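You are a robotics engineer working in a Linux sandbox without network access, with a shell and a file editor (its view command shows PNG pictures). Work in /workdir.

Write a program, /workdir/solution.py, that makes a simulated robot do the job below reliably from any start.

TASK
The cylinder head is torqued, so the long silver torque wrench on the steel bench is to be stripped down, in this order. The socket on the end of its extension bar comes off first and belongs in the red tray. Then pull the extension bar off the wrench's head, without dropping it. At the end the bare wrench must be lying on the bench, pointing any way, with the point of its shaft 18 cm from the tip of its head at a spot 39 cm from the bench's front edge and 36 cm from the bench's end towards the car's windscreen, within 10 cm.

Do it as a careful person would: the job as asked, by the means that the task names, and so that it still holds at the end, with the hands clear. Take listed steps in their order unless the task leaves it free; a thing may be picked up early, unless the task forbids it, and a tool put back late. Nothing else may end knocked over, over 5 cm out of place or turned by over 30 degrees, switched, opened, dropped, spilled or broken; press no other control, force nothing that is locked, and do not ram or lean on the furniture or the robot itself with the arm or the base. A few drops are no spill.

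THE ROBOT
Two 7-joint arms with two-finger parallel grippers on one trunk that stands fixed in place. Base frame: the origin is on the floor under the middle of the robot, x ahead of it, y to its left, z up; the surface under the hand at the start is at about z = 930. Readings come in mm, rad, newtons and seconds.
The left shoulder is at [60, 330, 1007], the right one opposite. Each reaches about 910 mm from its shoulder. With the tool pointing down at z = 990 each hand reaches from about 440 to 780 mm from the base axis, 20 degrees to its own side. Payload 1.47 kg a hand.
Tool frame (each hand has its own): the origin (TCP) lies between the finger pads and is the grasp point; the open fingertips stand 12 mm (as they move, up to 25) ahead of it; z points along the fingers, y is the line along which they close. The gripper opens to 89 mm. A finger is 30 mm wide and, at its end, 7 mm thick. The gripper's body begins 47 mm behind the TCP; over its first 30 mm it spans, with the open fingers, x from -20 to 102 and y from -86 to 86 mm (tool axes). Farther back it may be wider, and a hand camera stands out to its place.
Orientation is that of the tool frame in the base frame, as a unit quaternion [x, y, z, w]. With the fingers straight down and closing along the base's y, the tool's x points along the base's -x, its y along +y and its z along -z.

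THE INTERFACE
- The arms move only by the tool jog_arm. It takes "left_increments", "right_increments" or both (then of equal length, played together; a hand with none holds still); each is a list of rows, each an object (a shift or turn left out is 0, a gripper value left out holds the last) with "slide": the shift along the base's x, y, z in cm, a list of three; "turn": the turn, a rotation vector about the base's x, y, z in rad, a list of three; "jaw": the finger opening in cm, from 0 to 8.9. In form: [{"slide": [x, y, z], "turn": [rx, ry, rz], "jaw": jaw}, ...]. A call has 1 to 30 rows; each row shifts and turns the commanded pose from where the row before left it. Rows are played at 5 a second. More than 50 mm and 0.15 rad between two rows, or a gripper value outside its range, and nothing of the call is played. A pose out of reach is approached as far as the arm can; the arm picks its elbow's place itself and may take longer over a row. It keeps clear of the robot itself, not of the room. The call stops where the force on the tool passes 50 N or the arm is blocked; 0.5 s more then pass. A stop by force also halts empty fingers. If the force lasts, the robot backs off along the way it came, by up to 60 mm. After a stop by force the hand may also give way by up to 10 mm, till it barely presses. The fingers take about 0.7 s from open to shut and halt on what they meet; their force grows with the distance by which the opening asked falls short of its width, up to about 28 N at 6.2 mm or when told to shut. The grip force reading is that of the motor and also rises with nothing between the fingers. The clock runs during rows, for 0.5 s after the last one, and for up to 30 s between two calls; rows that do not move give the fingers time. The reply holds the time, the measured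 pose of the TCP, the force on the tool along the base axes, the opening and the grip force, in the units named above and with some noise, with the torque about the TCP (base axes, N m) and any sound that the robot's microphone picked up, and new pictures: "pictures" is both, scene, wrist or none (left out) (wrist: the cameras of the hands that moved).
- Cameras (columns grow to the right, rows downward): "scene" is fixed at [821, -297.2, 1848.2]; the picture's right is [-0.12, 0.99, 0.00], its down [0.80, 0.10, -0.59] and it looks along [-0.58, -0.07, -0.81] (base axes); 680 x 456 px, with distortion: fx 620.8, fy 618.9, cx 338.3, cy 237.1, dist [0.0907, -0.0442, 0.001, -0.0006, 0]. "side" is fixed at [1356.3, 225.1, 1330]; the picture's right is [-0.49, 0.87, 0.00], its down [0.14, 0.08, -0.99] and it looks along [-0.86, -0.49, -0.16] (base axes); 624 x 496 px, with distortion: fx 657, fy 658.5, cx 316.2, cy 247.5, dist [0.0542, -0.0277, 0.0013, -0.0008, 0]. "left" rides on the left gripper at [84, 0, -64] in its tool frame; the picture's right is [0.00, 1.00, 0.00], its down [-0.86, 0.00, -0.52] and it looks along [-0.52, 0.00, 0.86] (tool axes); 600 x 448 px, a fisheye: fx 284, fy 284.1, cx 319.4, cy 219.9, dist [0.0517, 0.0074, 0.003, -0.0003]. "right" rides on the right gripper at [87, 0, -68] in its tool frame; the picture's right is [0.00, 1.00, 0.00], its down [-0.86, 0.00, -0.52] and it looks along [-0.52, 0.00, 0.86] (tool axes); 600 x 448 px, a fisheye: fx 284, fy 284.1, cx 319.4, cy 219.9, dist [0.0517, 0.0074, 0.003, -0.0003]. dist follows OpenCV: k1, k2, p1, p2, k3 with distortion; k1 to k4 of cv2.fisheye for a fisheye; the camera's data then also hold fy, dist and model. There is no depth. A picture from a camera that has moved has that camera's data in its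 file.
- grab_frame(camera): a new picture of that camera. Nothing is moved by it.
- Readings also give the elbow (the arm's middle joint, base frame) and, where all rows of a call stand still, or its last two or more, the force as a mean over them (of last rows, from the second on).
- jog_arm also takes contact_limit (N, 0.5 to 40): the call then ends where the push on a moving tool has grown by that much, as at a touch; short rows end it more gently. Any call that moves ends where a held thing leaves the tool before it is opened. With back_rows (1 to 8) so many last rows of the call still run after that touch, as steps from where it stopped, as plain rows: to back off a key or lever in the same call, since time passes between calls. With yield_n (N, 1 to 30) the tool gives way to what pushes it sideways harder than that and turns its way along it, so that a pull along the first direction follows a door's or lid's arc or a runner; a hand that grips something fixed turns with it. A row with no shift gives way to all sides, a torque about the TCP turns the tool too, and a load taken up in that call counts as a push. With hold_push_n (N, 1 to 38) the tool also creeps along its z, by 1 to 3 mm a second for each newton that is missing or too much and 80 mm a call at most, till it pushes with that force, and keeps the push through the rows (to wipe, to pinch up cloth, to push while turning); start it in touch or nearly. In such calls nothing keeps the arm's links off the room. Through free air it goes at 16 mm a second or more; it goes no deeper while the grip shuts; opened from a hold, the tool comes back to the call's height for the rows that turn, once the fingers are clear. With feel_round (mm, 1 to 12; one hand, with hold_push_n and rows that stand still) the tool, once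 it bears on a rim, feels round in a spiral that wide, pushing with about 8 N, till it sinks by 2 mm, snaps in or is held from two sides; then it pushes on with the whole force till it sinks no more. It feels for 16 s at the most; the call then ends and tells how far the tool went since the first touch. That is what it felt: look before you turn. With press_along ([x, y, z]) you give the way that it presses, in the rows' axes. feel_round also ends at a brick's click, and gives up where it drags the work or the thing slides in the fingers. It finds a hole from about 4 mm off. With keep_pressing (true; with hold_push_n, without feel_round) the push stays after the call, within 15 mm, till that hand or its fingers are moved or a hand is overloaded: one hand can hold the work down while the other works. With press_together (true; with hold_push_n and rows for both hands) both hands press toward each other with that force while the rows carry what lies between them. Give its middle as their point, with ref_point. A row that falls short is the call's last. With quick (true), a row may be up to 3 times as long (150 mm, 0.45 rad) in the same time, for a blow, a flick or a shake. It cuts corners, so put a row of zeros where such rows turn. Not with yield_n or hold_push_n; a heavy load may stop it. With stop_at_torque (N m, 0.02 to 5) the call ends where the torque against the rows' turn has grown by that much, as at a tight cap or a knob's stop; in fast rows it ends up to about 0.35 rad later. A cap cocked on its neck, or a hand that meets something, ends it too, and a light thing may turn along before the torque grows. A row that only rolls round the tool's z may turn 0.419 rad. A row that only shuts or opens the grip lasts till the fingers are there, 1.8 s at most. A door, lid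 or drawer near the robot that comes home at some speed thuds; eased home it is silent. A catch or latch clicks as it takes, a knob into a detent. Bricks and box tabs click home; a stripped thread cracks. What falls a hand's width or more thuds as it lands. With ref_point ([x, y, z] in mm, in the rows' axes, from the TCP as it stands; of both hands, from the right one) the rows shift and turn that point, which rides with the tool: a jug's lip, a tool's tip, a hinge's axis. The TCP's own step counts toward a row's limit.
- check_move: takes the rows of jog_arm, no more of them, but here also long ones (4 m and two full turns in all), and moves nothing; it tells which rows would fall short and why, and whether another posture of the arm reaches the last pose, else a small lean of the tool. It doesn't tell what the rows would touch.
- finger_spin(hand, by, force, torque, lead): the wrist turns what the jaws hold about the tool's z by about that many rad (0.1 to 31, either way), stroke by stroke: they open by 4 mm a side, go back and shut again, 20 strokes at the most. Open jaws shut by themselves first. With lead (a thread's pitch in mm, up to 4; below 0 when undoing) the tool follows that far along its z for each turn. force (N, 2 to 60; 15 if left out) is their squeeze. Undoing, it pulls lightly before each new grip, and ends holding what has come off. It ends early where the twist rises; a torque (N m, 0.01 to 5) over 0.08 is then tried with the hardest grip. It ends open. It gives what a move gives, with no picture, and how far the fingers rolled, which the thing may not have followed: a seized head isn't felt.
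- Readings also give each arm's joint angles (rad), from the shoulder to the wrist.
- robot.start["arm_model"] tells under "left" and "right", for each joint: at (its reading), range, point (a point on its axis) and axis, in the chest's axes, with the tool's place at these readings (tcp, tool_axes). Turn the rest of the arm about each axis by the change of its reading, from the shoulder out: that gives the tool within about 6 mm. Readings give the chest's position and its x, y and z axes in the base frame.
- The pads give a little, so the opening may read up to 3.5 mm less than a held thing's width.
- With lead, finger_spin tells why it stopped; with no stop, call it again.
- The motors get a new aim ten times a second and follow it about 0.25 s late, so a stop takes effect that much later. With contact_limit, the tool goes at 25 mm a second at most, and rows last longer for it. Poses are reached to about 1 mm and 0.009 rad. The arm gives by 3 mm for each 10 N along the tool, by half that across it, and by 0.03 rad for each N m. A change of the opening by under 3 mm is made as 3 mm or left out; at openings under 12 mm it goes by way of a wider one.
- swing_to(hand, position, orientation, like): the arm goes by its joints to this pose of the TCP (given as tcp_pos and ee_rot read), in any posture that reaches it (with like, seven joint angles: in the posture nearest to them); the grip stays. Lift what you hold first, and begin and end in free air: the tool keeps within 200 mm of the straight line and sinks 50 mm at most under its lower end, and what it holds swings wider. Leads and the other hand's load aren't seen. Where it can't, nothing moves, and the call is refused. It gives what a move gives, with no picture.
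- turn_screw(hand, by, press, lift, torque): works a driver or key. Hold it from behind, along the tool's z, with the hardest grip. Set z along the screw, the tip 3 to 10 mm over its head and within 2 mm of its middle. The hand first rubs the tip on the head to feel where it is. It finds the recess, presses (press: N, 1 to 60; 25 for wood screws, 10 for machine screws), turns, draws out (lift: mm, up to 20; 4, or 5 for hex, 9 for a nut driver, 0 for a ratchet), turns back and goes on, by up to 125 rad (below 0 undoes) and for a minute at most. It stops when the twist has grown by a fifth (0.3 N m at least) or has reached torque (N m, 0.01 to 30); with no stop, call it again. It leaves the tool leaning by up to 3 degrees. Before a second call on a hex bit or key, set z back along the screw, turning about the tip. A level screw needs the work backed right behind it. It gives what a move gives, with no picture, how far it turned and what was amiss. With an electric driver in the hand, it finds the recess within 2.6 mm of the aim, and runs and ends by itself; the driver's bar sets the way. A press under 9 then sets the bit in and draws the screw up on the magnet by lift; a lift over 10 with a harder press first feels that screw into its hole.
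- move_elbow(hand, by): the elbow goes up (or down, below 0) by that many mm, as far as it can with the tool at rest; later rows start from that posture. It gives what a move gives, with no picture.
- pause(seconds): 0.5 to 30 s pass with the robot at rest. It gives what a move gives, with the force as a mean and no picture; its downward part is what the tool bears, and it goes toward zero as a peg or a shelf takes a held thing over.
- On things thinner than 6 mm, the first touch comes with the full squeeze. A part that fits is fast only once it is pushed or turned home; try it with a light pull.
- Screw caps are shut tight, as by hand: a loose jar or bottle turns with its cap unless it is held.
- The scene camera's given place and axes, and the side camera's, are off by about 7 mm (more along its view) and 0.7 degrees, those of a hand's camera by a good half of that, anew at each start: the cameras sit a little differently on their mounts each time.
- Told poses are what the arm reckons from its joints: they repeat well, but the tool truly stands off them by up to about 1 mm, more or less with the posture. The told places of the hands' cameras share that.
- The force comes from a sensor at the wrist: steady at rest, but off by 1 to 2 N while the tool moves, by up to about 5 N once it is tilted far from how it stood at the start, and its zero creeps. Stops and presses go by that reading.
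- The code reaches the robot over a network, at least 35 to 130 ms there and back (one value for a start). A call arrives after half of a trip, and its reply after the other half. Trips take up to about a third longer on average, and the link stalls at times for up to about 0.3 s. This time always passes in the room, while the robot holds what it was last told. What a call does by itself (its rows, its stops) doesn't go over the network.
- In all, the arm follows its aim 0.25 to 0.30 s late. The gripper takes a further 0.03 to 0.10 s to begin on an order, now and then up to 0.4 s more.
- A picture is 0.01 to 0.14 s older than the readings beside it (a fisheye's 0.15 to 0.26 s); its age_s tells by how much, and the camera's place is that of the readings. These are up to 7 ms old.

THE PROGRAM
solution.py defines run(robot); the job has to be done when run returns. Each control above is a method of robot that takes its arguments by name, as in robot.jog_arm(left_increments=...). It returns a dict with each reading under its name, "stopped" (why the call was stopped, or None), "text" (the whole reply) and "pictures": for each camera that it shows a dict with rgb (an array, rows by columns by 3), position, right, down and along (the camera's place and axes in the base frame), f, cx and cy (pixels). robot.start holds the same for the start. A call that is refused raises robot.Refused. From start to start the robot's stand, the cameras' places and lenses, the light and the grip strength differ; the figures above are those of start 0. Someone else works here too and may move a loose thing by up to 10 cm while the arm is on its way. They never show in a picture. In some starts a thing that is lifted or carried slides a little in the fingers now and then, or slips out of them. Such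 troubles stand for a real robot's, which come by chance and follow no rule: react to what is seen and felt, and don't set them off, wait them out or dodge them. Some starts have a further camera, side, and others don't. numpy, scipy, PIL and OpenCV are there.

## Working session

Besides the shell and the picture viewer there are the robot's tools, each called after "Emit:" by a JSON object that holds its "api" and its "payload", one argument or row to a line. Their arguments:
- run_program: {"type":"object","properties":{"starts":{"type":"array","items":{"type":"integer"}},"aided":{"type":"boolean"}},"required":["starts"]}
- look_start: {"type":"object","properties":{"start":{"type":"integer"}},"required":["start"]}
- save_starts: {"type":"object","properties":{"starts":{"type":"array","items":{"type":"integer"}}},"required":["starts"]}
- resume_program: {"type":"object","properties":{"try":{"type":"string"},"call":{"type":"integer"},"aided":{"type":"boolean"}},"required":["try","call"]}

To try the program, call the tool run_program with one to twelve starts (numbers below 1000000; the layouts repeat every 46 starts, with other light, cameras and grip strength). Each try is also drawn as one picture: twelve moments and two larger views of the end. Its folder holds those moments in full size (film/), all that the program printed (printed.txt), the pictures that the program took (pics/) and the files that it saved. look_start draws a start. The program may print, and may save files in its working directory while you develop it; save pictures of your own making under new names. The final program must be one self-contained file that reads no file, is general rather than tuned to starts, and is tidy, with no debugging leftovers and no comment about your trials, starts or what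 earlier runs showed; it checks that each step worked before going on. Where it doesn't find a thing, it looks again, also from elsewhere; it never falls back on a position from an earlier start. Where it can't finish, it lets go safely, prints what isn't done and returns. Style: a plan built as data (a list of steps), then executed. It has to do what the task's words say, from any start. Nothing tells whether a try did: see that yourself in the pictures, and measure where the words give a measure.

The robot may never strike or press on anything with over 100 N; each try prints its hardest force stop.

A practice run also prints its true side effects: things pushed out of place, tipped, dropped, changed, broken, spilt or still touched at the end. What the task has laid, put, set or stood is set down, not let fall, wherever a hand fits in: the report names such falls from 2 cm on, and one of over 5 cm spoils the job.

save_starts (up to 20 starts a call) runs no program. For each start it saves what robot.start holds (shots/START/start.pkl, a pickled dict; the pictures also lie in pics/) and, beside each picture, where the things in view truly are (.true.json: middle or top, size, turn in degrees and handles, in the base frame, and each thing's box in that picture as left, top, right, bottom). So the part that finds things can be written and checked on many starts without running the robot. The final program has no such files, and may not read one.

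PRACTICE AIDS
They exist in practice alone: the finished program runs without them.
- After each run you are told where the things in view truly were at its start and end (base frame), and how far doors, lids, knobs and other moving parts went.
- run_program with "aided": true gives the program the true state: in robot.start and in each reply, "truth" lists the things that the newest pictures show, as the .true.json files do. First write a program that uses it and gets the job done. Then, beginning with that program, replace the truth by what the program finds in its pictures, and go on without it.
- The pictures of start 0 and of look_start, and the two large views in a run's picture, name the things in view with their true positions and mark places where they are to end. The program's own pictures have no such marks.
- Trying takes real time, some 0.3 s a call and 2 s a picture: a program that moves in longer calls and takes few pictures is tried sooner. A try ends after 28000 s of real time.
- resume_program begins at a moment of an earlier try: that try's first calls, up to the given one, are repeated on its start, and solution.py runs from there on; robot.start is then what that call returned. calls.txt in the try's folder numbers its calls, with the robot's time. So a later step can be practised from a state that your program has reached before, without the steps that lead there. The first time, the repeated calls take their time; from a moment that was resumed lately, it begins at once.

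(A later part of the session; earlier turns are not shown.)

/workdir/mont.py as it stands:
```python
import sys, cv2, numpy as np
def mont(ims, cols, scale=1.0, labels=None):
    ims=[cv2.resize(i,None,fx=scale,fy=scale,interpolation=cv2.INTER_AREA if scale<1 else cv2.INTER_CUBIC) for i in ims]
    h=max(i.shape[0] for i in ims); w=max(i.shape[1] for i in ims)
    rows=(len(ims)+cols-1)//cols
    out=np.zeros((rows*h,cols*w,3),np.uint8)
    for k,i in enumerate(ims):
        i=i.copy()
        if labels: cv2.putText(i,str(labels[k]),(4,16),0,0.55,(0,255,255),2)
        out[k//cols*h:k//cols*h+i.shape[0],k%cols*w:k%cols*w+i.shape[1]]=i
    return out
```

View /workdir/m_w.png

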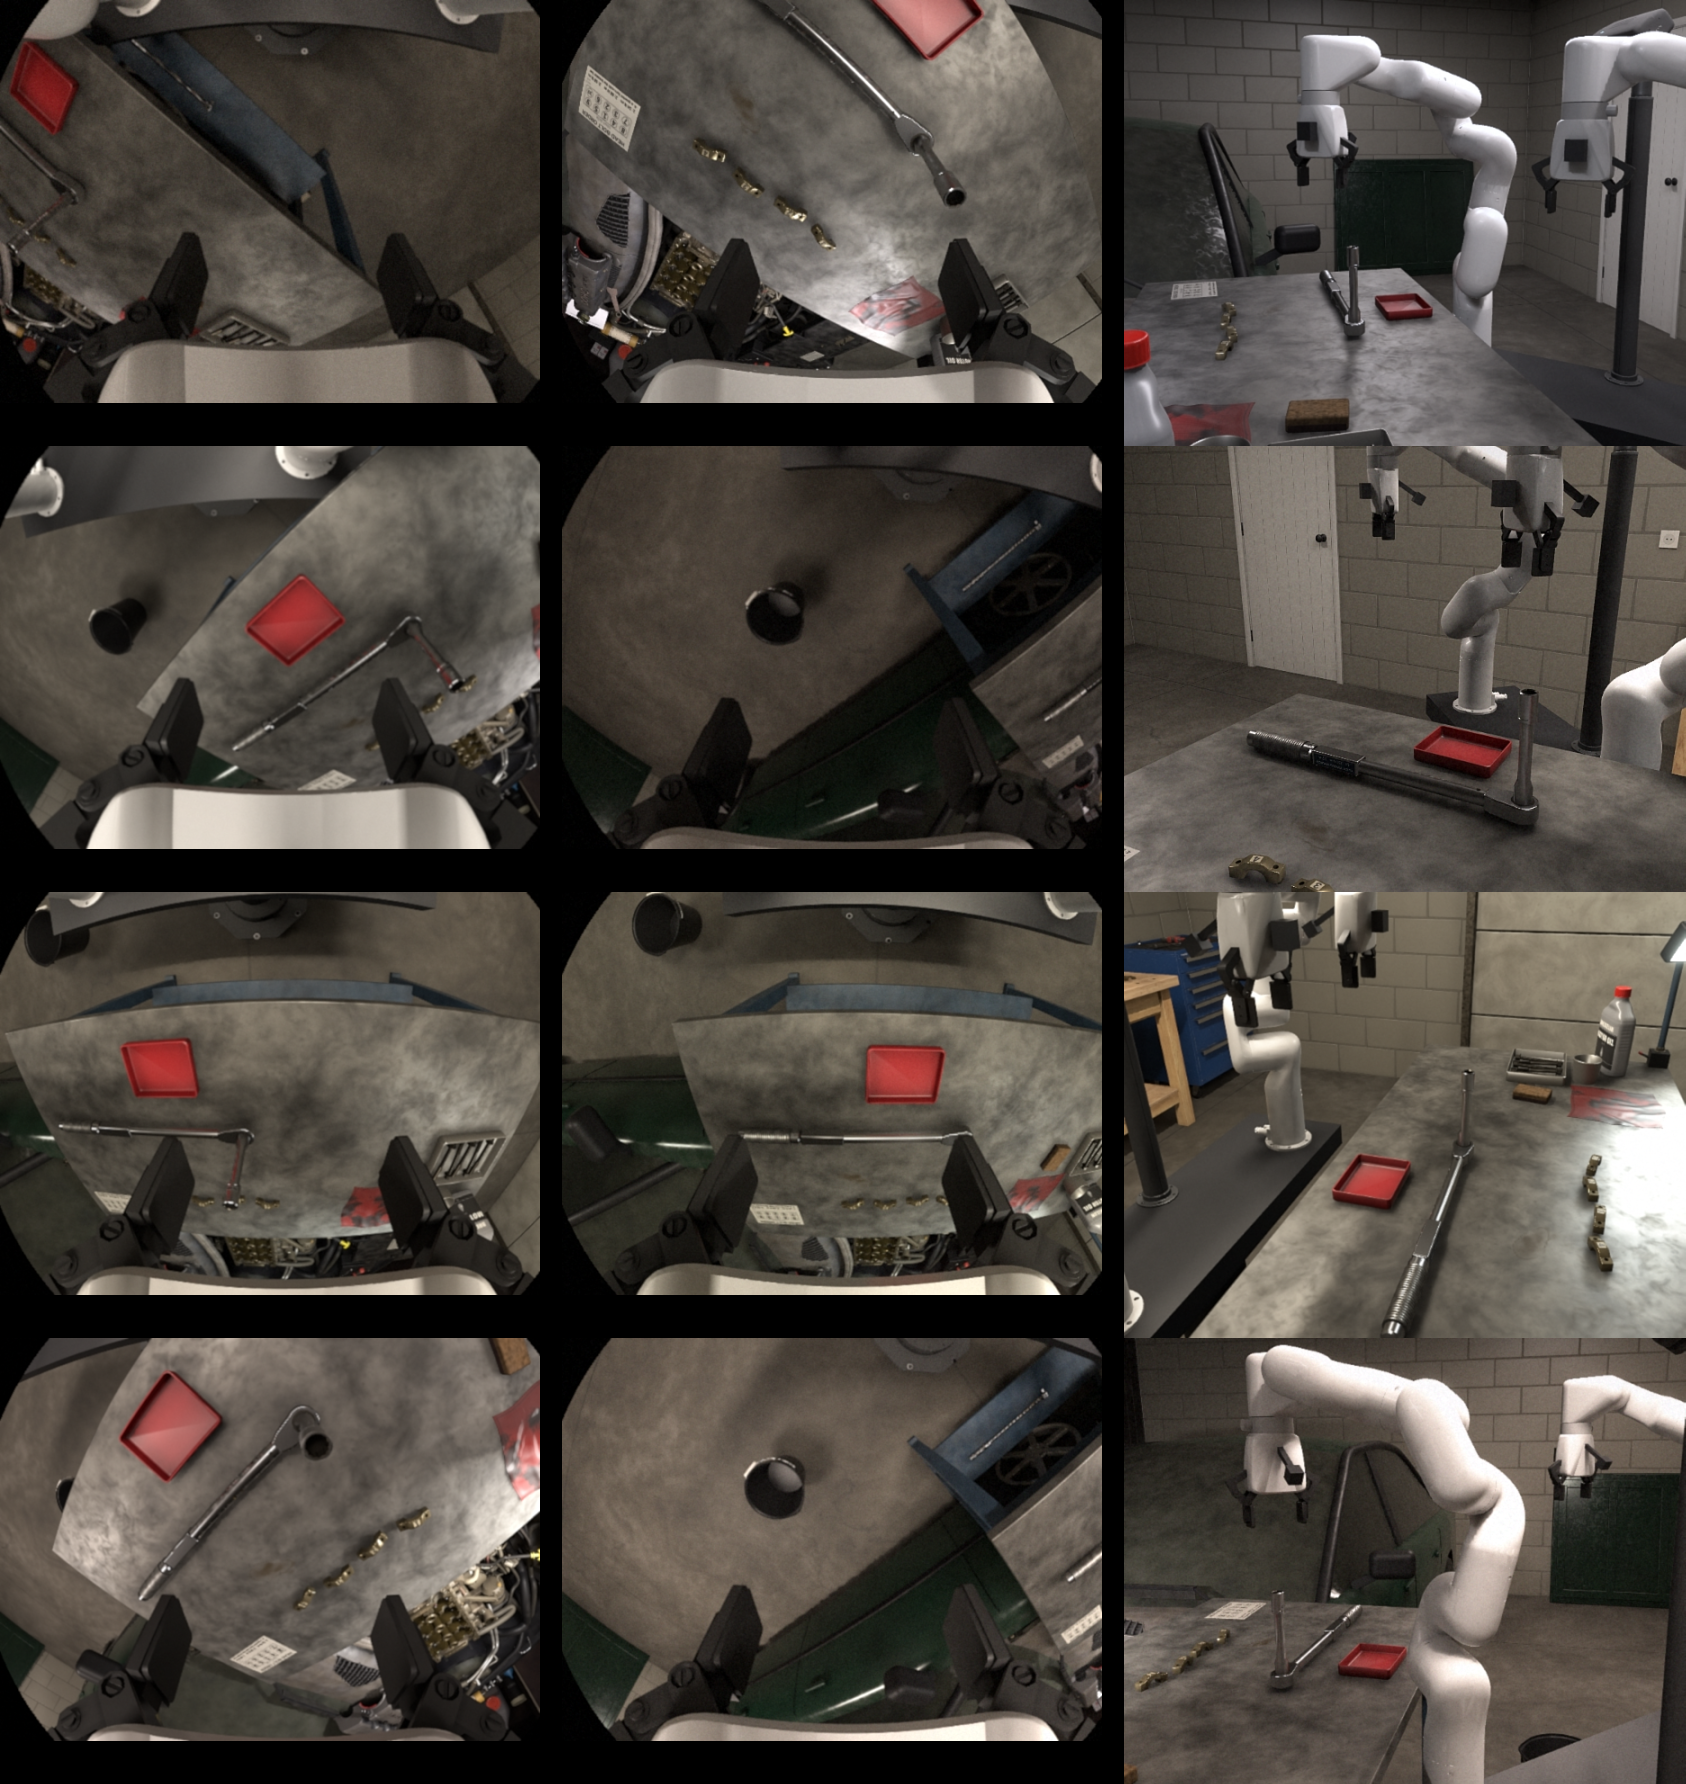

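View /workdir/m_z.png

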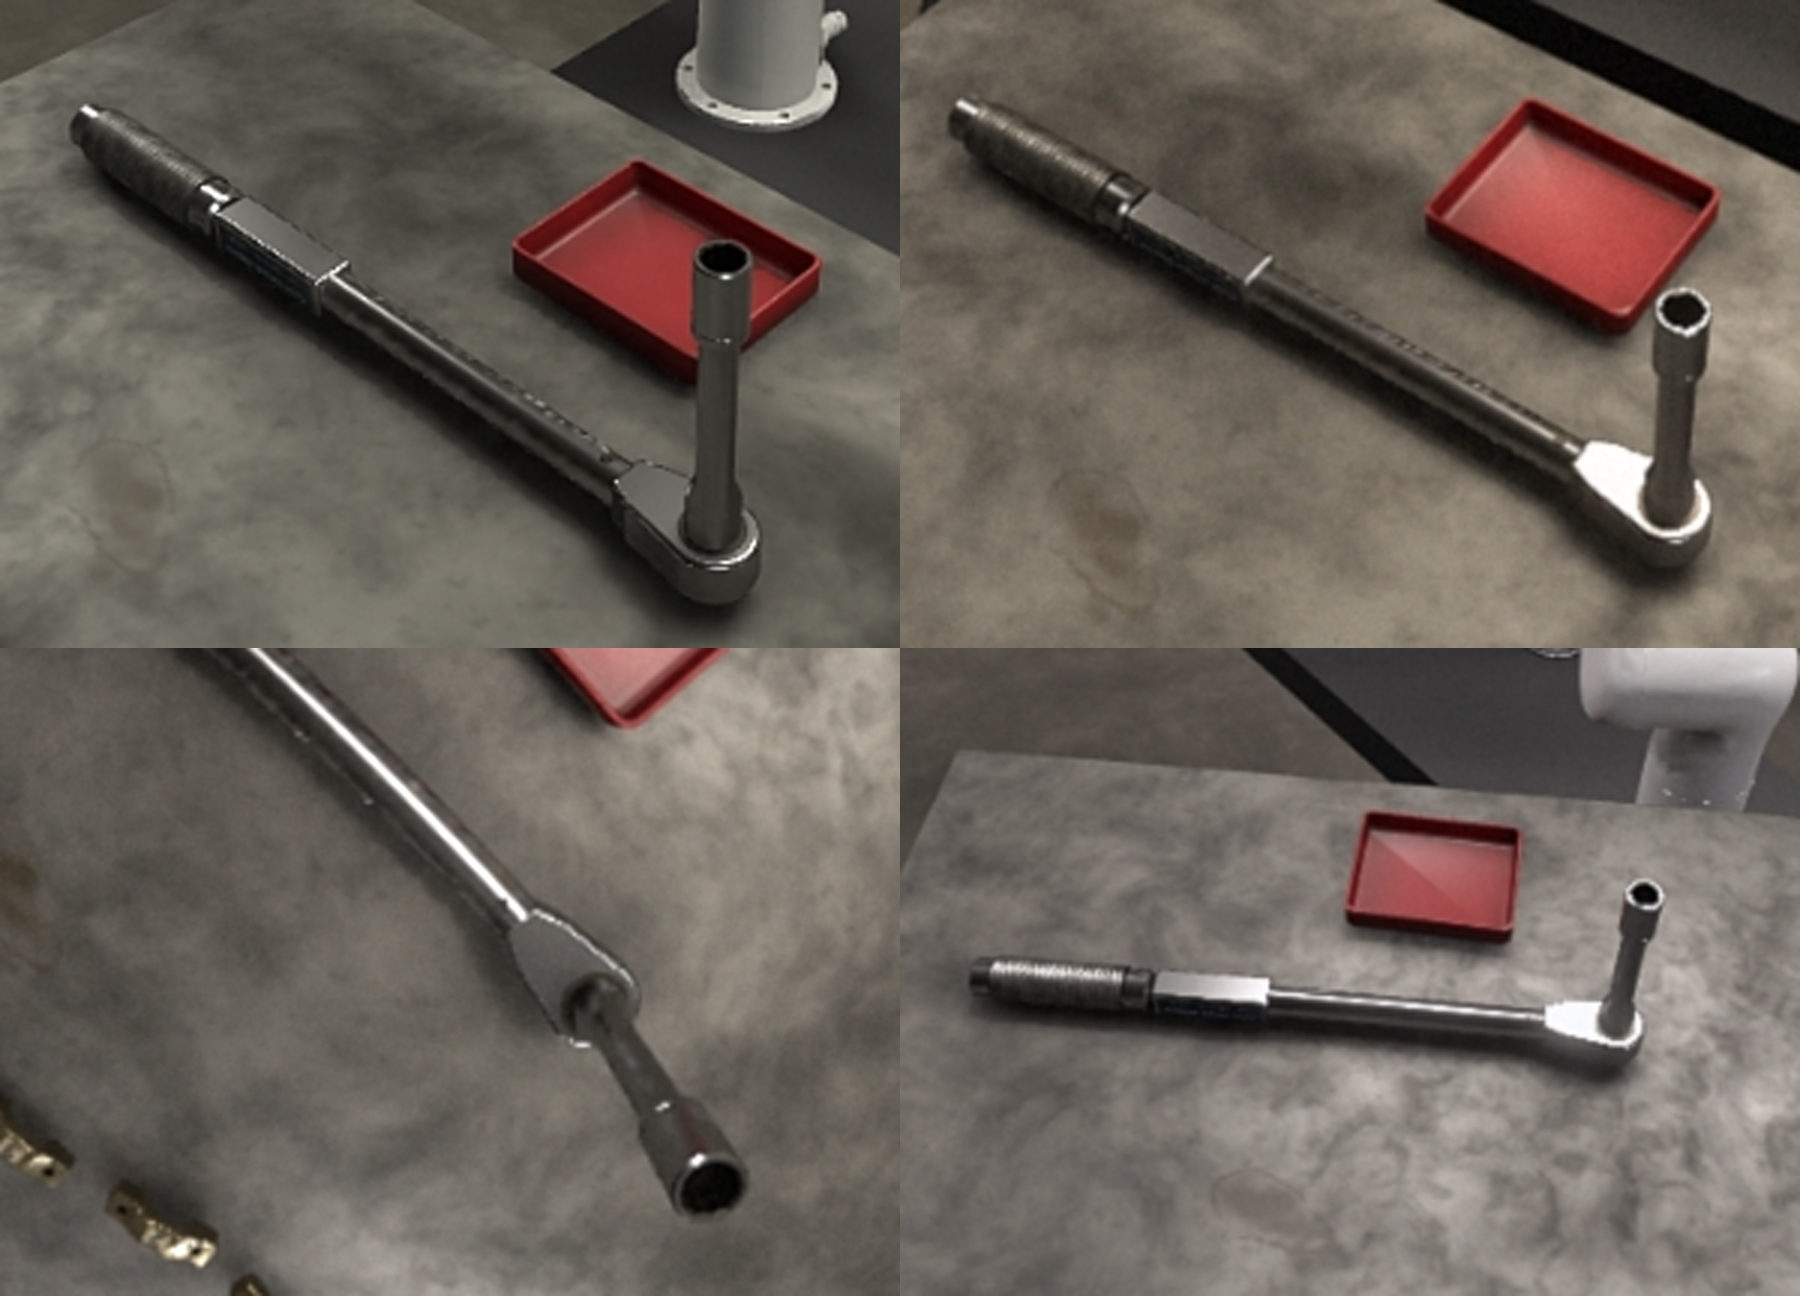

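```bash
cd /workdir
cat > kin.py <<'E'
import numpy as np, pickle
from scipy.spatial.transform import Rotation as Rot
def load(i): return pickle.load(open(f'/workdir/shots/{i}/start.pkl','rb'))
def project(cam,P):
    P=np.asarray(P,float); d=P-cam['position']
    x,y,z=d@cam['right'],d@cam['down'],d@cam['along']
    k=cam['dist']
    if cam['model']=='fisheye':
        r=np.hypot(x,y)+1e-9; t=np.arctan2(r,z); t2=t*t
        s=t*(1+t2*(k[0]+t2*(k[1]+t2*(k[2]+t2*k[3]))))/r
        a,b=x*s,y*s
    else:
        x,y=x/z,y/z; r2=x*x+y*y; s=1+r2*(k[0]+r2*(k[1]+r2*k[4]))
        a=x*s+2*k[2]*x*y+k[3]*(r2+2*x*x); b=y*s+k[2]*(r2+2*y*y)+2*k[3]*x*y
    return np.stack([cam['cx']+cam['f']*a,cam['cy']+cam['fy']*b],-1)
E
python3 - <<'E'
from kin import *
import cv2
from mont import mont
ims=[]
for i,c,h in [(0,'side','left'),(0,'side','right'),(10,'side','left'),(1,'side','left'),(1,'scene','right'),(6,'scene','left')]:
    s=load(i); cam=s['pictures'][c]; im=cam['rgb'][:,:,::-1].copy()
    p=np.array(s[h+'_tcp_pos']); R=Rot.from_quat(s[h+'_ee_rot']).as_matrix()
    ctr=project(cam,p+[0,0,110]); sc=3
    M=np.array([[sc,0,300-sc*ctr[0]],[0,sc,330-sc*ctr[1]]])
    z=cv2.warpAffine(im,M,(600,660),flags=cv2.INTER_CUBIC)
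    def box(x,y,zz,col):
        C=np.array([[a,b,d] for a in x for b in y for d in zz],float)
        uv=project(cam,p+C@R.T)@M[:,:2].T+M[:,2]
        for a in range(8):
            for b in range(a):
                if bin(a^b).count('1')==1: cv2.line(z,tuple(uv[a].astype(int)),tuple(uv[b].astype(int)),col,1)
    box((-15,15),(44,52),(-40,12),(0,255,0)); box((-15,15),(-44,-52),(-40,12),(0,255,0))
    box((-20,20),(-86,86),(-77,-47),(0,255,255)); box((-38,38),(-55,55),(-150,-77),(255,0,0)); box((66,102),(-18,18),(-95,-47),(0,0,255))
    ims.append(z)
cv2.imwrite('m.png',mont(ims,3))
E
```

```text
(no output)
```

View /workdir/m.png

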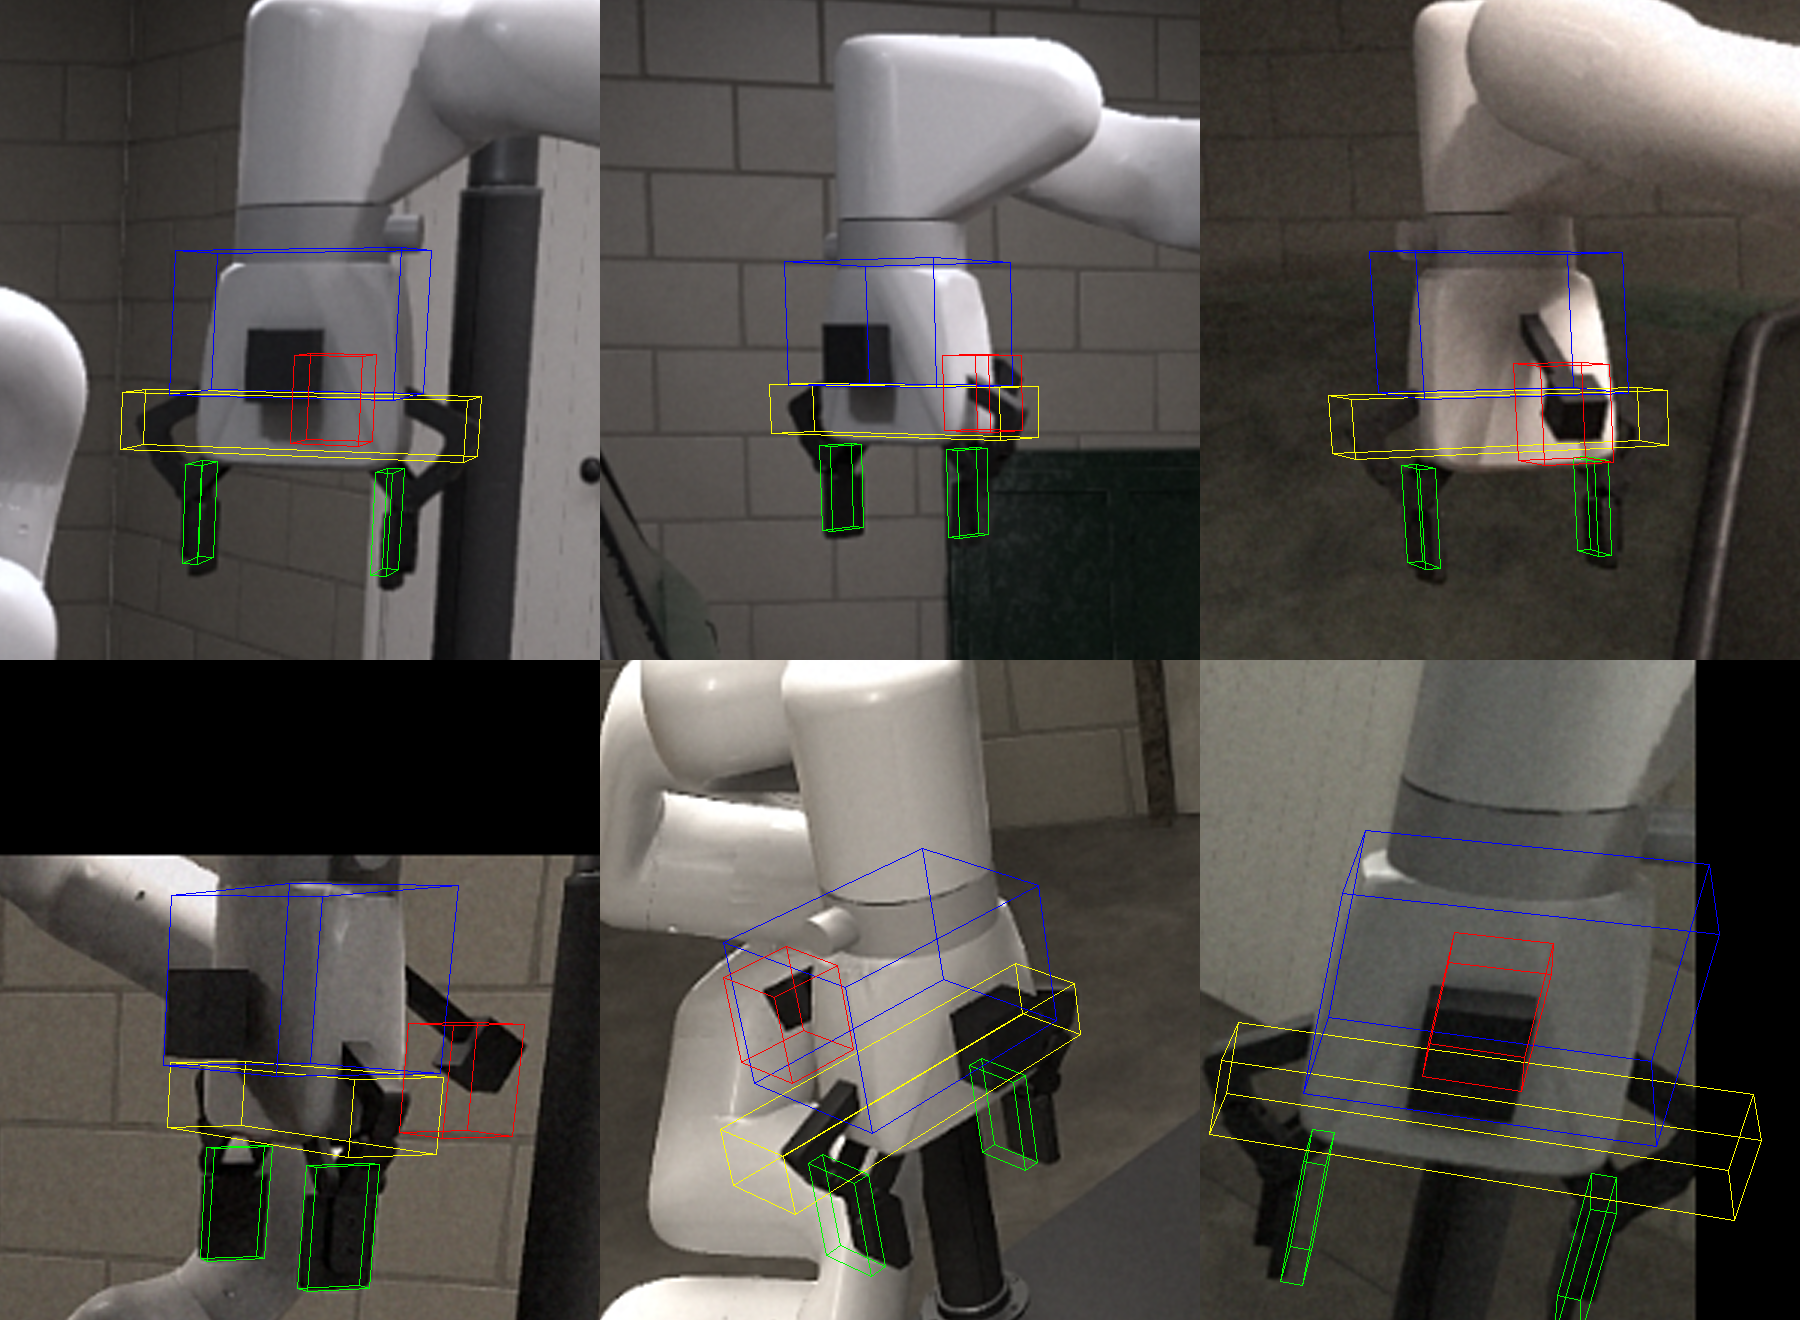

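```bash
cd /workdir; cat > lib_arm.py <<'E'
import numpy as np
from scipy.spatial.transform import Rotation

UP = np.array([0.0, 0.0, 1.0])

def unit(v):
    v = np.asarray(v, float)
    return v / np.linalg.norm(v)

def heading(angle):
    return np.array([np.cos(angle), np.sin(angle), 0.0])

def bearing(v):
    return float(np.arctan2(v[1], v[0]))

def tool_axes(yaw, pitch):
    """Fingers point along `yaw`, `pitch` below the level (pi/2: straight down), camera above/ahead."""
    z = np.cos(pitch) * heading(yaw) - np.sin(pitch) * UP
    x = np.sin(pitch) * heading(yaw) + np.cos(pitch) * UP
    return np.column_stack([x, np.cross(z, x), z])

class Arm:
    def __init__(self, start, side):
        m = start["arm_model"][side]
        axes = np.array(start["chest axes"], float).T
        origin = np.array(start["chest position"], float)
        self.rest = np.array(m["at"])
        self.low, self.high = np.array(m["range"]).T
        self.points = np.array(m["point"]) @ axes.T + origin
        self.axes = np.array([unit(a) for a in m["axis"]]) @ axes.T
        self.tcp = axes @ np.array(m["tcp"]) + origin
        self.tool = Rotation.from_matrix(axes @ np.array(m["tool_axes"]).T).as_matrix()
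        self.shoulder = self.points[0]

    def forward(self, q):
        q = np.atleast_2d(q)
        n = len(q)
        R = np.tile(np.eye(3), (n, 1, 1)); t = np.zeros((n, 3))
        points = np.empty((n, 7, 3)); axes = np.empty((n, 7, 3))
        for j in range(7):
            points[:, j] = R @ self.points[j] + t
            axes[:, j] = R @ self.axes[j]
            R = R @ Rotation.from_rotvec((q[:, j] - self.rest[j])[:, None] * self.axes[j]).as_matrix()
            t = points[:, j] - R @ self.points[j]
        return R @ self.tcp + t, R @ self.tool, points, axes

    def inverse(self, pos, rot, seeds, margin=0.1, rounds=60):
        q = np.array(seeds, float)
        for _ in range(rounds):
            p, R, points, axes = self.forward(q)
            err = np.hstack([(pos - p) / 300, Rotation.from_matrix(rot @ R.transpose(0, 2, 1)).as_rotvec()])
            J = np.concatenate([np.cross(axes, p[:, None] - points) / 300, axes], 2).transpose(0, 2, 1)
            step = (J.transpose(0, 2, 1) @ np.linalg.solve(J @ J.transpose(0, 2, 1) + 0.002 * np.eye(6), err[..., None]))[..., 0]
            step *= np.minimum(1, 0.4 / (np.abs(step).max(1, keepdims=True) + 1e-9))
            q = np.clip(q + step, self.low + margin, self.high - margin)
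        return q, np.linalg.norm(err, axis=1) < 0.004
E
python3 - <<'E'
from kin import *
from lib_arm import *
np.set_printoptions(precision=2,suppress=True,linewidth=150)
rng=np.random.default_rng(0)
for i,side,bar in [(0,'left',(425,-427)),(1,'right',(356,496)),(2,'left',(602,49))]:
    s=load(i); A=Arm(s,side)
    print(i,side,A.rest)
    pos=np.array([*bar,1030.]); y0=bearing(pos-A.shoulder)
    for pitch in (5,10,20,150):
      for dy in (-40,-25,-10,0,10,25,40):
        R=tool_axes(y0+np.radians(dy),np.radians(pitch)) if pitch<90 else tool_axes(y0+np.radians(dy)+np.pi,np.radians(pitch))
        seeds=rng.uniform(A.low,A.high,(150,7)); seeds[:,0]=A.rest[0]*0.5+rng.normal(0,.6,150); seeds[:,1]=rng.uniform(0,1.5,150); seeds[:,2]=rng.normal(0,.6,150)
        q,ok=A.inverse(pos,R,seeds)
        if ok.sum()==0: print('  ',pitch,dy,'none'); continue
        q=q[ok]; p,RR,pts,ax=A.forward(q)
        low=np.minimum(pts[:,3,2],pts[:,4,2]); k=np.argmax(low)
        print('  ',pitch,dy,ok.sum(),'wrist z range',pts[:,4,2].min().round(),pts[:,4,2].max().round(),'best',q[k],'elbow',pts[k,3].round())
E
```

```text
0 left [ 0.78 -0.03  0.15  1.39  0.    1.78 -2.21]
   5 -40 55 wrist z range 1008.0 1082.0 best [ 0.83  0.98  0.26  0.97  1.58  0.78 -1.99] elbow [ 233.  121. 1129.]
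   5 -25 56 wrist z range 980.0 1105.0 best [ 0.63  0.99  0.82  1.1   1.64  0.26 -2.36] elbow [ 251.  143. 1137.]
   5 -10 108 wrist z range 976.0 1126.0 best [ 0.85  0.88  0.45  1.06  2.59  0.21 -2.95] elbow [ 212.  123. 1157.]
   5 0 59 wrist z range 976.0 1112.0 best [ 1.5   0.92 -0.6   1.09  2.95  0.28 -2.5 ] elbow [ 107.   73. 1150.]
   5 10 103 wrist z range 976.0 1126.0 best [ 1.55  0.99 -0.76  0.99 -2.7   0.12 -2.95] elbow [ 100.   64. 1135.]
   5 25 61 wrist z range 979.0 1105.0 best [ 1.67  1.05 -0.97  1.1  -1.52  0.18  2.36] elbow [  77.   58. 1127.]
   5 40 51 wrist z range 1005.0 1082.0 best [ 1.38  0.97 -0.2   0.97 -1.63  0.81  1.98] elbow [ 121.   66. 1130.]
   10 -40 58 wrist z range 1025.0 1095.0 best [ 0.93  0.95  0.08  0.95  1.58  0.81 -1.87] elbow [ 218.  112. 1134.]
   10 -25 57 wrist z range 1000.0 1111.0 best [ 0.81  0.88  0.47  1.11  1.65  0.34 -2.11] elbow [ 220.  128. 1157.]
   10 -10 113 wrist z range 998.0 1146.0 best [ 0.84  0.94  0.55  0.94  2.43  0.03 -2.88] elbow [ 214.  116. 1145.]
   10 0 92 wrist z range 998.0 1144.0 best [ 1.24  0.89 -0.17  0.94  2.95  0.07 -2.82] elbow [ 153.   87. 1152.]
   10 10 110 wrist z range 998.0 1146.0 best [ 1.31  0.89 -0.38  0.99 -2.37  0.09  2.68] elbow [ 144.   86. 1155.]
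   10 25 58 wrist z range 1000.0 1111.0 best [ 1.45  0.89 -0.49  1.11 -1.64  0.33  2.11] elbow [ 116.   79. 1156.]
   10 40 63 wrist z range 1022.0 1095.0 best [ 1.31  0.95 -0.07  0.95 -1.58  0.82  1.87] elbow [ 132.   70. 1134.]
   20 -40 57 wrist z range 1060.0 1118.0 best [ 1.09  0.98 -0.27  0.87  1.55  0.9  -1.62] elbow [ 198.   96. 1129.]
   20 -25 55 wrist z range 1045.0 1121.0 best [ 1.15  0.84 -0.14  1.08  1.58  0.51 -1.66] elbow [ 170.  102. 1164.]
   20 -10 68 wrist z range 1043.0 1118.0 best [ 1.2   0.84 -0.03  1.09  1.6   0.12 -1.62] elbow [ 154.   95. 1164.]
   20 0 66 wrist z range 1043.0 1102.0 best [ 0.9   0.9   0.2   1.04 -1.57 -0.04  1.39] elbow [ 215.  119. 1149.]
   20 10 61 wrist z range 1043.0 1118.0 best [ 1.06  0.84  0.01  1.09 -1.59  0.11  1.62] elbow [ 184.  109. 1164.]
   20 25 55 wrist z range 1044.0 1121.0 best [ 1.1   0.84  0.12  1.08 -1.57  0.5   1.66] elbow [ 168.  101. 1164.]
   20 40 48 wrist z range 1059.0 1118.0 best [ 1.13  0.98  0.34  0.87 -1.6   0.93  1.62] elbow [ 161.   78. 1128.]
   150 -40 63 wrist z range 1102.0 1140.0 best [0.92 1.03 0.18 0.72 0.84 0.81 1.86] elbow [ 221.  104. 1115.]
   150 -25 50 wrist z range 1089.0 1136.0 best [ 1.38  0.95 -0.67  0.99  1.57  0.75  1.84] elbow [ 141.   79. 1144.]
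   150 -10 65 wrist z range 1089.0 1122.0 best [ 1.55  0.97 -0.8   1.08  1.55  0.5   2.07] elbow [ 102.   69. 1143.]
   150 0 68 wrist z range 1089.0 1107.0 best [ 1.68  1.07 -1.    1.09  1.53  0.44  2.35] elbow [  75.   57. 1124.]
   150 10 59 wrist z range 1089.0 1121.0 best [ 0.76  0.92  0.64  1.08 -1.42  0.43 -2.08] elbow [ 226.  130. 1152.]
   150 25 46 wrist z range 1089.0 1136.0 best [ 0.87  0.94  0.64  0.99 -1.55  0.73 -1.84] elbow [ 204.  110. 1145.]
   150 40 53 wrist z range 1107.0 1140.0 best [ 1.31  1.02 -0.15  0.72 -0.87  0.82 -1.85] elbow [ 138.   64. 1115.]
1 right [-1.1  -0.71  0.51  1.71  0.36  2.04  2.62]
   5 -40 47 wrist z range 1028.0 1051.0 best [ 1.23  1.42  1.06  0.38 -2.53  1.03  1.57] elbow [ 114.  -38. 1026.]
   5 -25 50 wrist z range 989.0 1083.0 best [ 1.26  1.04  0.08  0.83 -1.97  0.56  2.  ] elbow [ 142.  -63. 1110.]
   5 -10 80 wrist z range 976.0 1120.0 best [ 1.28  1.06 -0.18  0.73 -2.26  0.16  2.44] elbow [ 150.  -64. 1105.]
   5 0 85 wrist z range 976.0 1125.0 best [ 1.51  1.19 -0.63  0.63  2.73  0.1  -2.16] elbow [ 110.  -45. 1078.]
   5 10 75 wrist z range 976.0 1122.0 best [ 1.2   1.05  0.1   0.74  2.29  0.18 -2.4 ] elbow [ 156.  -67. 1107.]
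   5 25 62 wrist z range 990.0 1086.0 best [ 0.98  1.08  0.47  0.81  1.57  0.37 -2.05] elbow [ 196.  -83. 1103.]
   5 40 38 wrist z range 1028.0 1054.0 best [ 1.22  1.42 -1.09  0.38  2.56  1.04 -1.56] elbow [ 204.  -70. 1026.]
   10 -40 none
   10 -25 60 wrist z range 1007.0 1092.0 best [-1.79 -1.05  2.95  0.8  -1.57  0.42  1.83] elbow [ 130.  -59. 1108.]
   10 -10 84 wrist z range 998.0 1106.0 best [ 1.24  1.07 -0.14  0.73 -1.88  0.09  2.02] elbow [ 160.  -67. 1103.]
   10 0 78 wrist z range 998.0 1093.0 best [ 0.94  1.19  0.57  0.64 -2.17  0.05  1.64] elbow [ 207.  -80. 1073.]
   10 10 77 wrist z range 998.0 1109.0 best [ 1.23  1.06  0.1   0.73  1.91  0.11 -2.01] elbow [ 148.  -63. 1104.]
   10 25 65 wrist z range 1009.0 1092.0 best [ 1.09  1.05  0.22  0.8   1.54  0.41 -1.83] elbow [ 180.  -77. 1108.]
   10 40 none
   20 -40 none
   20 -25 53 wrist z range 1048.0 1103.0 best [ 1.16  1.08  0.35  0.73 -1.56  0.59  1.42] elbow [ 157.  -65. 1101.]
   20 -10 74 wrist z range 1043.0 1092.0 best [ 0.98  1.08  0.54  0.81 -1.65  0.33  1.25] elbow [ 195.  -83. 1104.]
   20 0 74 wrist z range 1043.0 1070.0 best [ 0.85  1.18  0.8   0.81 -1.6   0.23  0.9 ] elbow [ 220.  -91. 1084.]
   20 10 62 wrist z range 1043.0 1092.0 best [-1.64 -1.1   2.53  0.82  1.7   0.35 -1.25] elbow [ 109.  -53. 1102.]
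   20 25 58 wrist z range 1048.0 1103.0 best [ 1.15  1.06  0.07  0.74  1.19  0.46 -1.39] elbow [ 171.  -72. 1104.]
   20 40 none
   150 -40 none
   150 -25 41 wrist z range 1096.0 1117.0 best [-1.73 -1.18  2.71  0.55 -0.29  0.56 -2.32] elbow [ 126.  -48. 1075.]
   150 -10 28 wrist z range 1089.0 1109.0 best [ 1.11  1.05  0.28  0.77 -0.88  0.38 -2.41] elbow [ 171.  -73. 1108.]
   150 0 68 wrist z range 1089.0 1097.0 best [ 0.92  1.13  0.71  0.78 -1.07  0.38 -2.65] elbow [ 203.  -84. 1095.]
   150 10 47 wrist z range 1089.0 1109.0 best [ 1.38  1.07 -0.38  0.76  1.    0.41  2.38] elbow [ 133.  -59. 1105.]
   150 25 63 wrist z range 1095.0 1117.0 best [1.05 1.17 0.4  0.55 0.33 0.56 2.31] elbow [ 187.  -70. 1076.]
   150 40 none
2 left [ 0.84 -0.19 -0.22  1.4  -0.04  1.93 -2.53]
   5 -40 103 wrist z range 979.0 1125.0 best [ 2.14 -0.77 -1.67  2.1   1.57  0.44 -2.52] elbow [ 217.  477. 1213.]
   5 -25 90 wrist z range 976.0 1126.0 best [-1.01  0.86  1.55  2.09  2.41  0.26  2.95] elbow [ 223.  490. 1198.]
   5 -10 75 wrist z range 976.0 1126.0 best [-0.99  0.4   1.46  2.22  2.88  0.56  2.95] elbow [ 169.  401. 1275.]
   5 0 37 wrist z range 976.0 1091.0 best [-1.17 -0.89  1.56  2.29  2.94  0.74 -2.1 ] elbow [  20.  100. 1191.]
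   5 10 78 wrist z range 976.0 1126.0 best [ 1.94  0.4  -1.46  2.22 -2.87  0.56 -2.95] elbow [  65.  200. 1275.]
   5 25 88 wrist z range 976.0 1126.0 best [ 1.96  0.86 -1.55  2.09 -2.41  0.26 -2.95] elbow [  24.  104. 1198.]
   5 40 100 wrist z range 979.0 1126.0 best [ 1.96  0.81 -1.49  2.1  -1.55  0.4   2.52] elbow [  26.  111. 1205.]
   10 -40 81 wrist z range 1001.0 1127.0 best [-0.86  0.39  1.21  2.1   1.68  0.69 -2.37] elbow [ 181.  396. 1271.]
   10 -25 96 wrist z range 998.0 1146.0 best [-0.98  0.83  1.57  2.04  2.45  0.14  2.95] elbow [ 224.  481. 1205.]
   10 -10 84 wrist z range 998.0 1146.0 best [-0.98  0.38  1.47  2.17  2.91  0.42  2.95] elbow [ 166.  394. 1277.]
   10 0 58 wrist z range 998.0 1138.0 best [-1.2  -0.37  1.64  2.21  2.95  0.52 -2.62] elbow [  70.  210. 1279.]
   10 10 82 wrist z range 998.0 1146.0 best [ 1.94  0.38 -1.47  2.17 -2.91  0.42 -2.95] elbow [  69.  206. 1277.]
   10 25 92 wrist z range 998.0 1146.0 best [ 1.94  0.83 -1.57  2.04 -2.45  0.14 -2.95] elbow [  31.  110. 1205.]
   10 40 103 wrist z range 1000.0 1127.0 best [ 1.84  0.41 -1.23  2.1  -1.67  0.67  2.38] elbow [  73.  189. 1269.]
   20 -40 84 wrist z range 1044.0 1154.0 best [-0.53  0.18  0.84  2.07  1.57  0.73 -2.12] elbow [ 156.  340. 1289.]
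   20 -25 101 wrist z range 1043.0 1184.0 best [-0.9   0.76  1.55  1.9   2.53 -0.1   2.95] elbow [ 228.  456. 1218.]
   20 -10 86 wrist z range 1043.0 1180.0 best [-0.47  0.1   0.97  2.07  2.6   0.23 -2.74] elbow [ 132.  318. 1296.]
   20 0 62 wrist z range 1043.0 1183.0 best [ 1.56  0.13 -1.08  2.06  2.95  0.2  -2.85] elbow [ 107.  268. 1294.]
   20 10 79 wrist z range 1043.0 1179.0 best [ 1.29  0.08 -0.83  2.08 -2.57  0.24  2.7 ] elbow [ 114.  284. 1296.]
   20 25 97 wrist z range 1043.0 1184.0 best [ 1.85  0.76 -1.55  1.9  -2.53 -0.1  -2.95] elbow [  54.  120. 1218.]
   20 40 100 wrist z range 1046.0 1175.0 best [-1.59 -0.2   2.22  2.07 -1.56  0.71  2.12] elbow [ 103.  241. 1288.]
   150 -40 92 wrist z range 1094.0 1219.0 best [-0.58  0.81  1.16  1.45 -2.95 -0.61 -1.14] elbow [ 276.  415. 1194.]
   150 -25 106 wrist z range 1089.0 1219.0 best [-0.76  0.74  1.53  1.76  2.4  -0.35 -0.02] elbow [ 241.  430. 1221.]
   150 -10 120 wrist z range 1089.0 1219.0 best [-0.58  0.3   1.13  1.85  2.88 -0.13 -0.02] elbow [ 175.  348. 1281.]
   150 0 102 wrist z range 1089.0 1218.0 best [ 0.63  0.13 -0.12  1.87  2.95 -0.09  0.21] elbow [ 137.  282. 1291.]
   150 10 119 wrist z range 1089.0 1219.0 best [ 1.54  0.3  -1.12  1.84 -2.95 -0.13  0.11] elbow [ 111.  224. 1280.]
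   150 25 102 wrist z range 1089.0 1210.0 best [ 1.68  0.66 -1.35  1.7  -2.95 -0.32  0.54] elbow [  90.  137. 1232.]
   150 40 94 wrist z range 1091.0 1219.0 best [ 1.54  0.81 -1.16  1.45  2.95 -0.61  1.14] elbow [ 115.  105. 1194.]
```

```bash
cd /workdir; cat > lib_move.py <<'E'
class Rig:
    def __init__(self, robot):
        self.robot = robot
        self.last = robot.start
        self.arms = {s: Arm(robot.start, s) for s in ("left", "right")} if "arm_model" in robot.start else None
    def pos(self, h): return np.array(self.last[h + "_tcp_pos"], float)
    def rot(self, h): return Rotation.from_quat(self.last[h + "_ee_rot"]).as_matrix()
    def force(self, h): return np.array(self.last[h + "_force"], float)
    def show(self, tag, hands=("left", "right")):
        r = self.last
        print(f"[{r['clock']:.1f}] {tag} stopped={r['stopped']}")
        for h in hands:
            print("    ", h, r[h + "_tcp_pos"], "F", r[h + "_force"], "T", r[h + "_ft_torque"], "w", r[h + "_gripper_width"], "g", r[h + "_gripper_force"], "q", r[h + "_joint angles"])
    def truth(self, names=("socket", "extension bar", "torque wrench")):
        r = self.robot.grab_frame(camera="scene")
        print("     truth", [(t["name"], t["centre"], t["yaw"], t["tilt"]) for t in r.get("truth", []) if t["name"] in names])
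    def jog(self, h, rows, **kw):
        self.last = self.robot.jog_arm(**{h + "_increments": rows}, **kw)
        return self.last
    def move(self, h, pos=None, rot=None, jaw=None, step=30, turn=0.12, **kw):
        d = np.zeros(3) if pos is None else np.asarray(pos, float) - self.pos(h)
        w = np.zeros(3) if rot is None else Rotation.from_matrix(rot @ self.rot(h).T).as_rotvec()
        n = int(max(1, np.ceil(np.linalg.norm(d) / step), np.ceil(np.linalg.norm(w) / turn)))
        row = {"slide": (d / n / 10).tolist(), "turn": (w / n).tolist()}
        if jaw is not None: row["jaw"] = jaw / 10
        while n > 0:
            self.jog(h, [row] * min(n, 30), **(kw if n <= 30 else {}))
            n -= 30
            if self.last["stopped"]: break
        return self.last
    def grip(self, h, jaw, **kw):
        return self.jog(h, [{"jaw": jaw / 10}, {}, {}], **kw)
    def swing(self, h, pos, rot, like=None):
        kw = {} if like is None else {"like": [float(v) for v in like]}
        self.last = self.robot.swing_to(hand=h, position=[float(v) for v in pos], orientation=Rotation.from_matrix(rot).as_quat().tolist(), **kw)
        return self.last
E
cat > exp1.py <<'E'
def run(robot):
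    np.set_printoptions(precision=2, suppress=True, linewidth=150)
    g = Rig(robot)
    T = {t["name"]: t for t in robot.start["truth"]}
    S = np.array(T["socket"]["centre"]); W = np.array(T["torque wrench"]["centre"]); tray = np.array(T["red tray"]["centre"])
    u = unit((W - S) * [1, 1, 0])
    H, P = "left", "right"
    yaw = np.radians(-62)
    RH = tool_axes(yaw, np.radians(10))
    grasp = np.array([S[0], S[1], 1022.]) - 8 * heading(yaw)
    pre = grasp - 70 * heading(yaw)
    high = pre + [0, 0, 150]
    q, ok = g.arms[H].inverse(high, RH, [[0, 0.3, 0.5, 2, 1.3, 0.6, -1.8]]); print(q, ok)
    g.swing(H, high, RH, q[0]); print(g.last["text"]); g.show("swing")
    g.move(H, pre, RH, pictures="both"); g.show("pre")
    g.move(H, grasp, RH, jaw=50, step=15, pictures="both"); g.show("at")
    g.grip(H, 0); g.show("grip"); g.truth()
    RP = tool_axes(yaw + np.pi, np.radians(65)) @ np.diag([-1, -1, 1.])
    top = np.array([S[0], S[1], 1100.])
    pre = top - 70 * RP[:, 2]
    q, ok = g.arms[P].inverse(pre + [0, 0, 50], RP, [g.last[P + "_joint angles"], [0, 0, 0, 1.4, 0, 1.5, 0], [0, 0, 0, 1.4, 0, 1.5, -2]]); print(q, ok)
    g.swing(P, pre + [0, 0, 50], RP, q[ok][0]); g.show("swing")
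    g.move(P, pre, RP, jaw=50, pictures="both"); g.show("pre")
    g.move(P, top, RP, step=15, pictures="both"); g.show("at"); print(g.last["text"])
    g.grip(P, 0); g.show("grip"); g.truth()
    for k in range(14):
        g.jog(P, [{"slide": [0, 0, 0.2]}, {}, {}]); g.show("pull")
        if k == 3: print(g.last["text"])
    g.truth()
    robot.grab_frame(camera="side")
E
cat lib_arm.py lib_move.py exp1.py > solution.py
```

```text
(no output)
```

Emit:
{"api": "run_program", "payload": {
  "starts": [2],
  "aided": true
}}

```text
start 2: the program crashed; ended at 8 s after 5 calls; force stops 0; side effects: extension is still touched; picture: runs/003_start2/film.png
truly, at the start (base frame, mm): extension bar middle [601.0, 49.0, 1024.0], turned -90.0 degrees; socket middle [602.0, 49.0, 1091.0], turned -90.0 degrees; red tray middle [465.0, -90.0, 941.0], turned -90.0 degrees; torque wrench middle [600.0, -105.0, 956.0], turned -90.0 degrees; steel bench middle top [750.0, -150.0, 930.0], turned -90.0 degrees; torque wrench grip middle [600.0, -346.0, 947.0], turned to 360.0 degrees (shut 0.0, open 2448.0)
truly, at the end (base frame, mm): extension bar middle [601.0, 49.0, 1024.0], turned -90.0 degrees; socket middle [602.0, 49.0, 1091.0], turned -90.0 degrees; red tray middle [465.0, -90.0, 941.0], turned -90.0 degrees; torque wrench middle [600.0, -105.0, 956.0], turned -90.0 degrees; steel bench middle top [750.0, -150.0, 930.0], turned -90.0 degrees; cam bearing cap middle [834.0, -5.0, 941.0], turned -81.0 degrees; cam bearing cap middle [843.0, 80.0, 941.0], turned -104.0 degrees; cam bearing cap middle [845.0, -90.0, 941.0], turned -94.0 degrees; cam bearing cap middle [842.0, -175.0, 941.0], turned -73.0 degrees; sanding block middle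 [710.0, 380.0, 941.0], turned -10.0 degrees; torque wrench grip middle [600.0, -346.0, 947.0], turned to 360.0 degrees (shut 0.0, open 2448.0)
truly, parts that move: torque wrench grip turns from 0 (shut) to 2448 (open) degrees: 360 at the start, 360 to 360 on the way, 360 at the end
ngles: [-0.309, -0.237, 0.365, 2.196, 1.691, 1.047, -1.939]
left_elbow: [44.9, 306.0, 1302.9]
right_tcp_pos: [346.5, -182.1, 1261.1]
right_ee_rot: [0.0, 1.0, 0.0, 0.0]
right_force: [0.2, 0.0, 0.1]
right_ft_torque: [0.01, 0.02, -0.01]
right_gripper_width: 88.9
right_gripper_force: 0.1
right_joint angles: [1.237, -0.374, -0.494, 1.47, -0.192, 1.997, -2.449]
right_elbow: [62.8, -398.0, 1296.9]
chest position: [0.1, 0.0, 1007.0]
chest axes: [[1.0, 0.0, 0.0], [0.0, 1.0, 0.0], [0.0, 0.0, 1.0]]
[2.8] swing stopped=None
     left [565.4, 117.8, 1171.9] F [0.7, -0.3, -0.8] T [-0.08, -0.04, -0.08] w 88.9 g 0.1 q [-0.309, -0.237, 0.365, 2.196, 1.691, 1.047, -1.939]
     right [346.5, -182.1, 1261.1] F [0.2, 0.0, 0.1] T [0.01, 0.02, -0.01] w 88.9 g 0.1 q [1.237, -0.374, -0.494, 1.47, -0.192, 1.997, -2.449]
[4.5] pre stopped=None
     left [565.1, 117.8, 1021.7] F [0.1, -0.5, -0.6] T [-0.06, -0.04, 0.0] w 88.9 g 0.1 q [-0.279, -0.01, 0.368, 2.351, 1.873, 1.042, -2.37]
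     right [346.5, -182.2, 1261.1] F [0.2, 0.1, 0.1] T [-0.02, 0.01, 0.0] w 88.9 g 0.1 q [1.237, -0.374, -0.494, 1.47, -0.192, 1.997, -2.449]
[6.1] at stopped=None
     left [598.8, 56.3, 1022.8] F [0.8, -0.6, -1.0] T [-0.11, -0.04, -0.09] w 49.9 g 0.1 q [-0.185, 0.134, 0.44, 2.178, 1.941, 0.876, -2.384]
     right [346.4, -182.2, 1261.1] F [0.0, 0.1, 0.1] T [-0.02, 0.0, 0.0] w 88.9 g 0.0 q [1.237, -0.374, -0.494, 1.47, -0.192, 1.997, -2.449]
[7.8] grip stopped=None
     left [598.5, 56.3, 1022.6] F [0.2, -0.7, -0.9] T [-0.2, 0.0, -0.04] w 16.1 g 28.2 q [-0.185, 0.134, 0.44, 2.18, 1.943, 0.876, -2.382]
     right [346.4, -182.2, 1261.1] F [0.0, 0.0, 0.0] T [-0.01, 0.0, 0.0] w 88.9 g 0.1 q [1.237, -0.374, -0.494, 1.47, -0.192, 1.997, -2.449]
     truth [('extension bar', [601.0, 49.0, 1024.0], -90.0, 1), ('socket', [602.0, 49.0, 1091.0], -90.0, 1), ('torque wrench', [600.0, -105.0, 956.0], -90.0, 1)]
[[ 0.32  0.93  1.16  0.19 -0.55  2.06 -2.95]
 [ 0.07  0.66  0.75  0.76 -0.02  1.72  1.82]
 [ 0.14  0.67  0.65  0.69  0.01  1.78  1.81]] [False False False]
Traceback (most recent call last):
  File "solution.py", line 114, in run
    g.swing(P, pre + [0, 0, 50], RP, q[ok][0]); g.show("swing")
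                                     ~~~~~^^^
IndexError: index 0 is out of bounds for axis 0 with size 0
```

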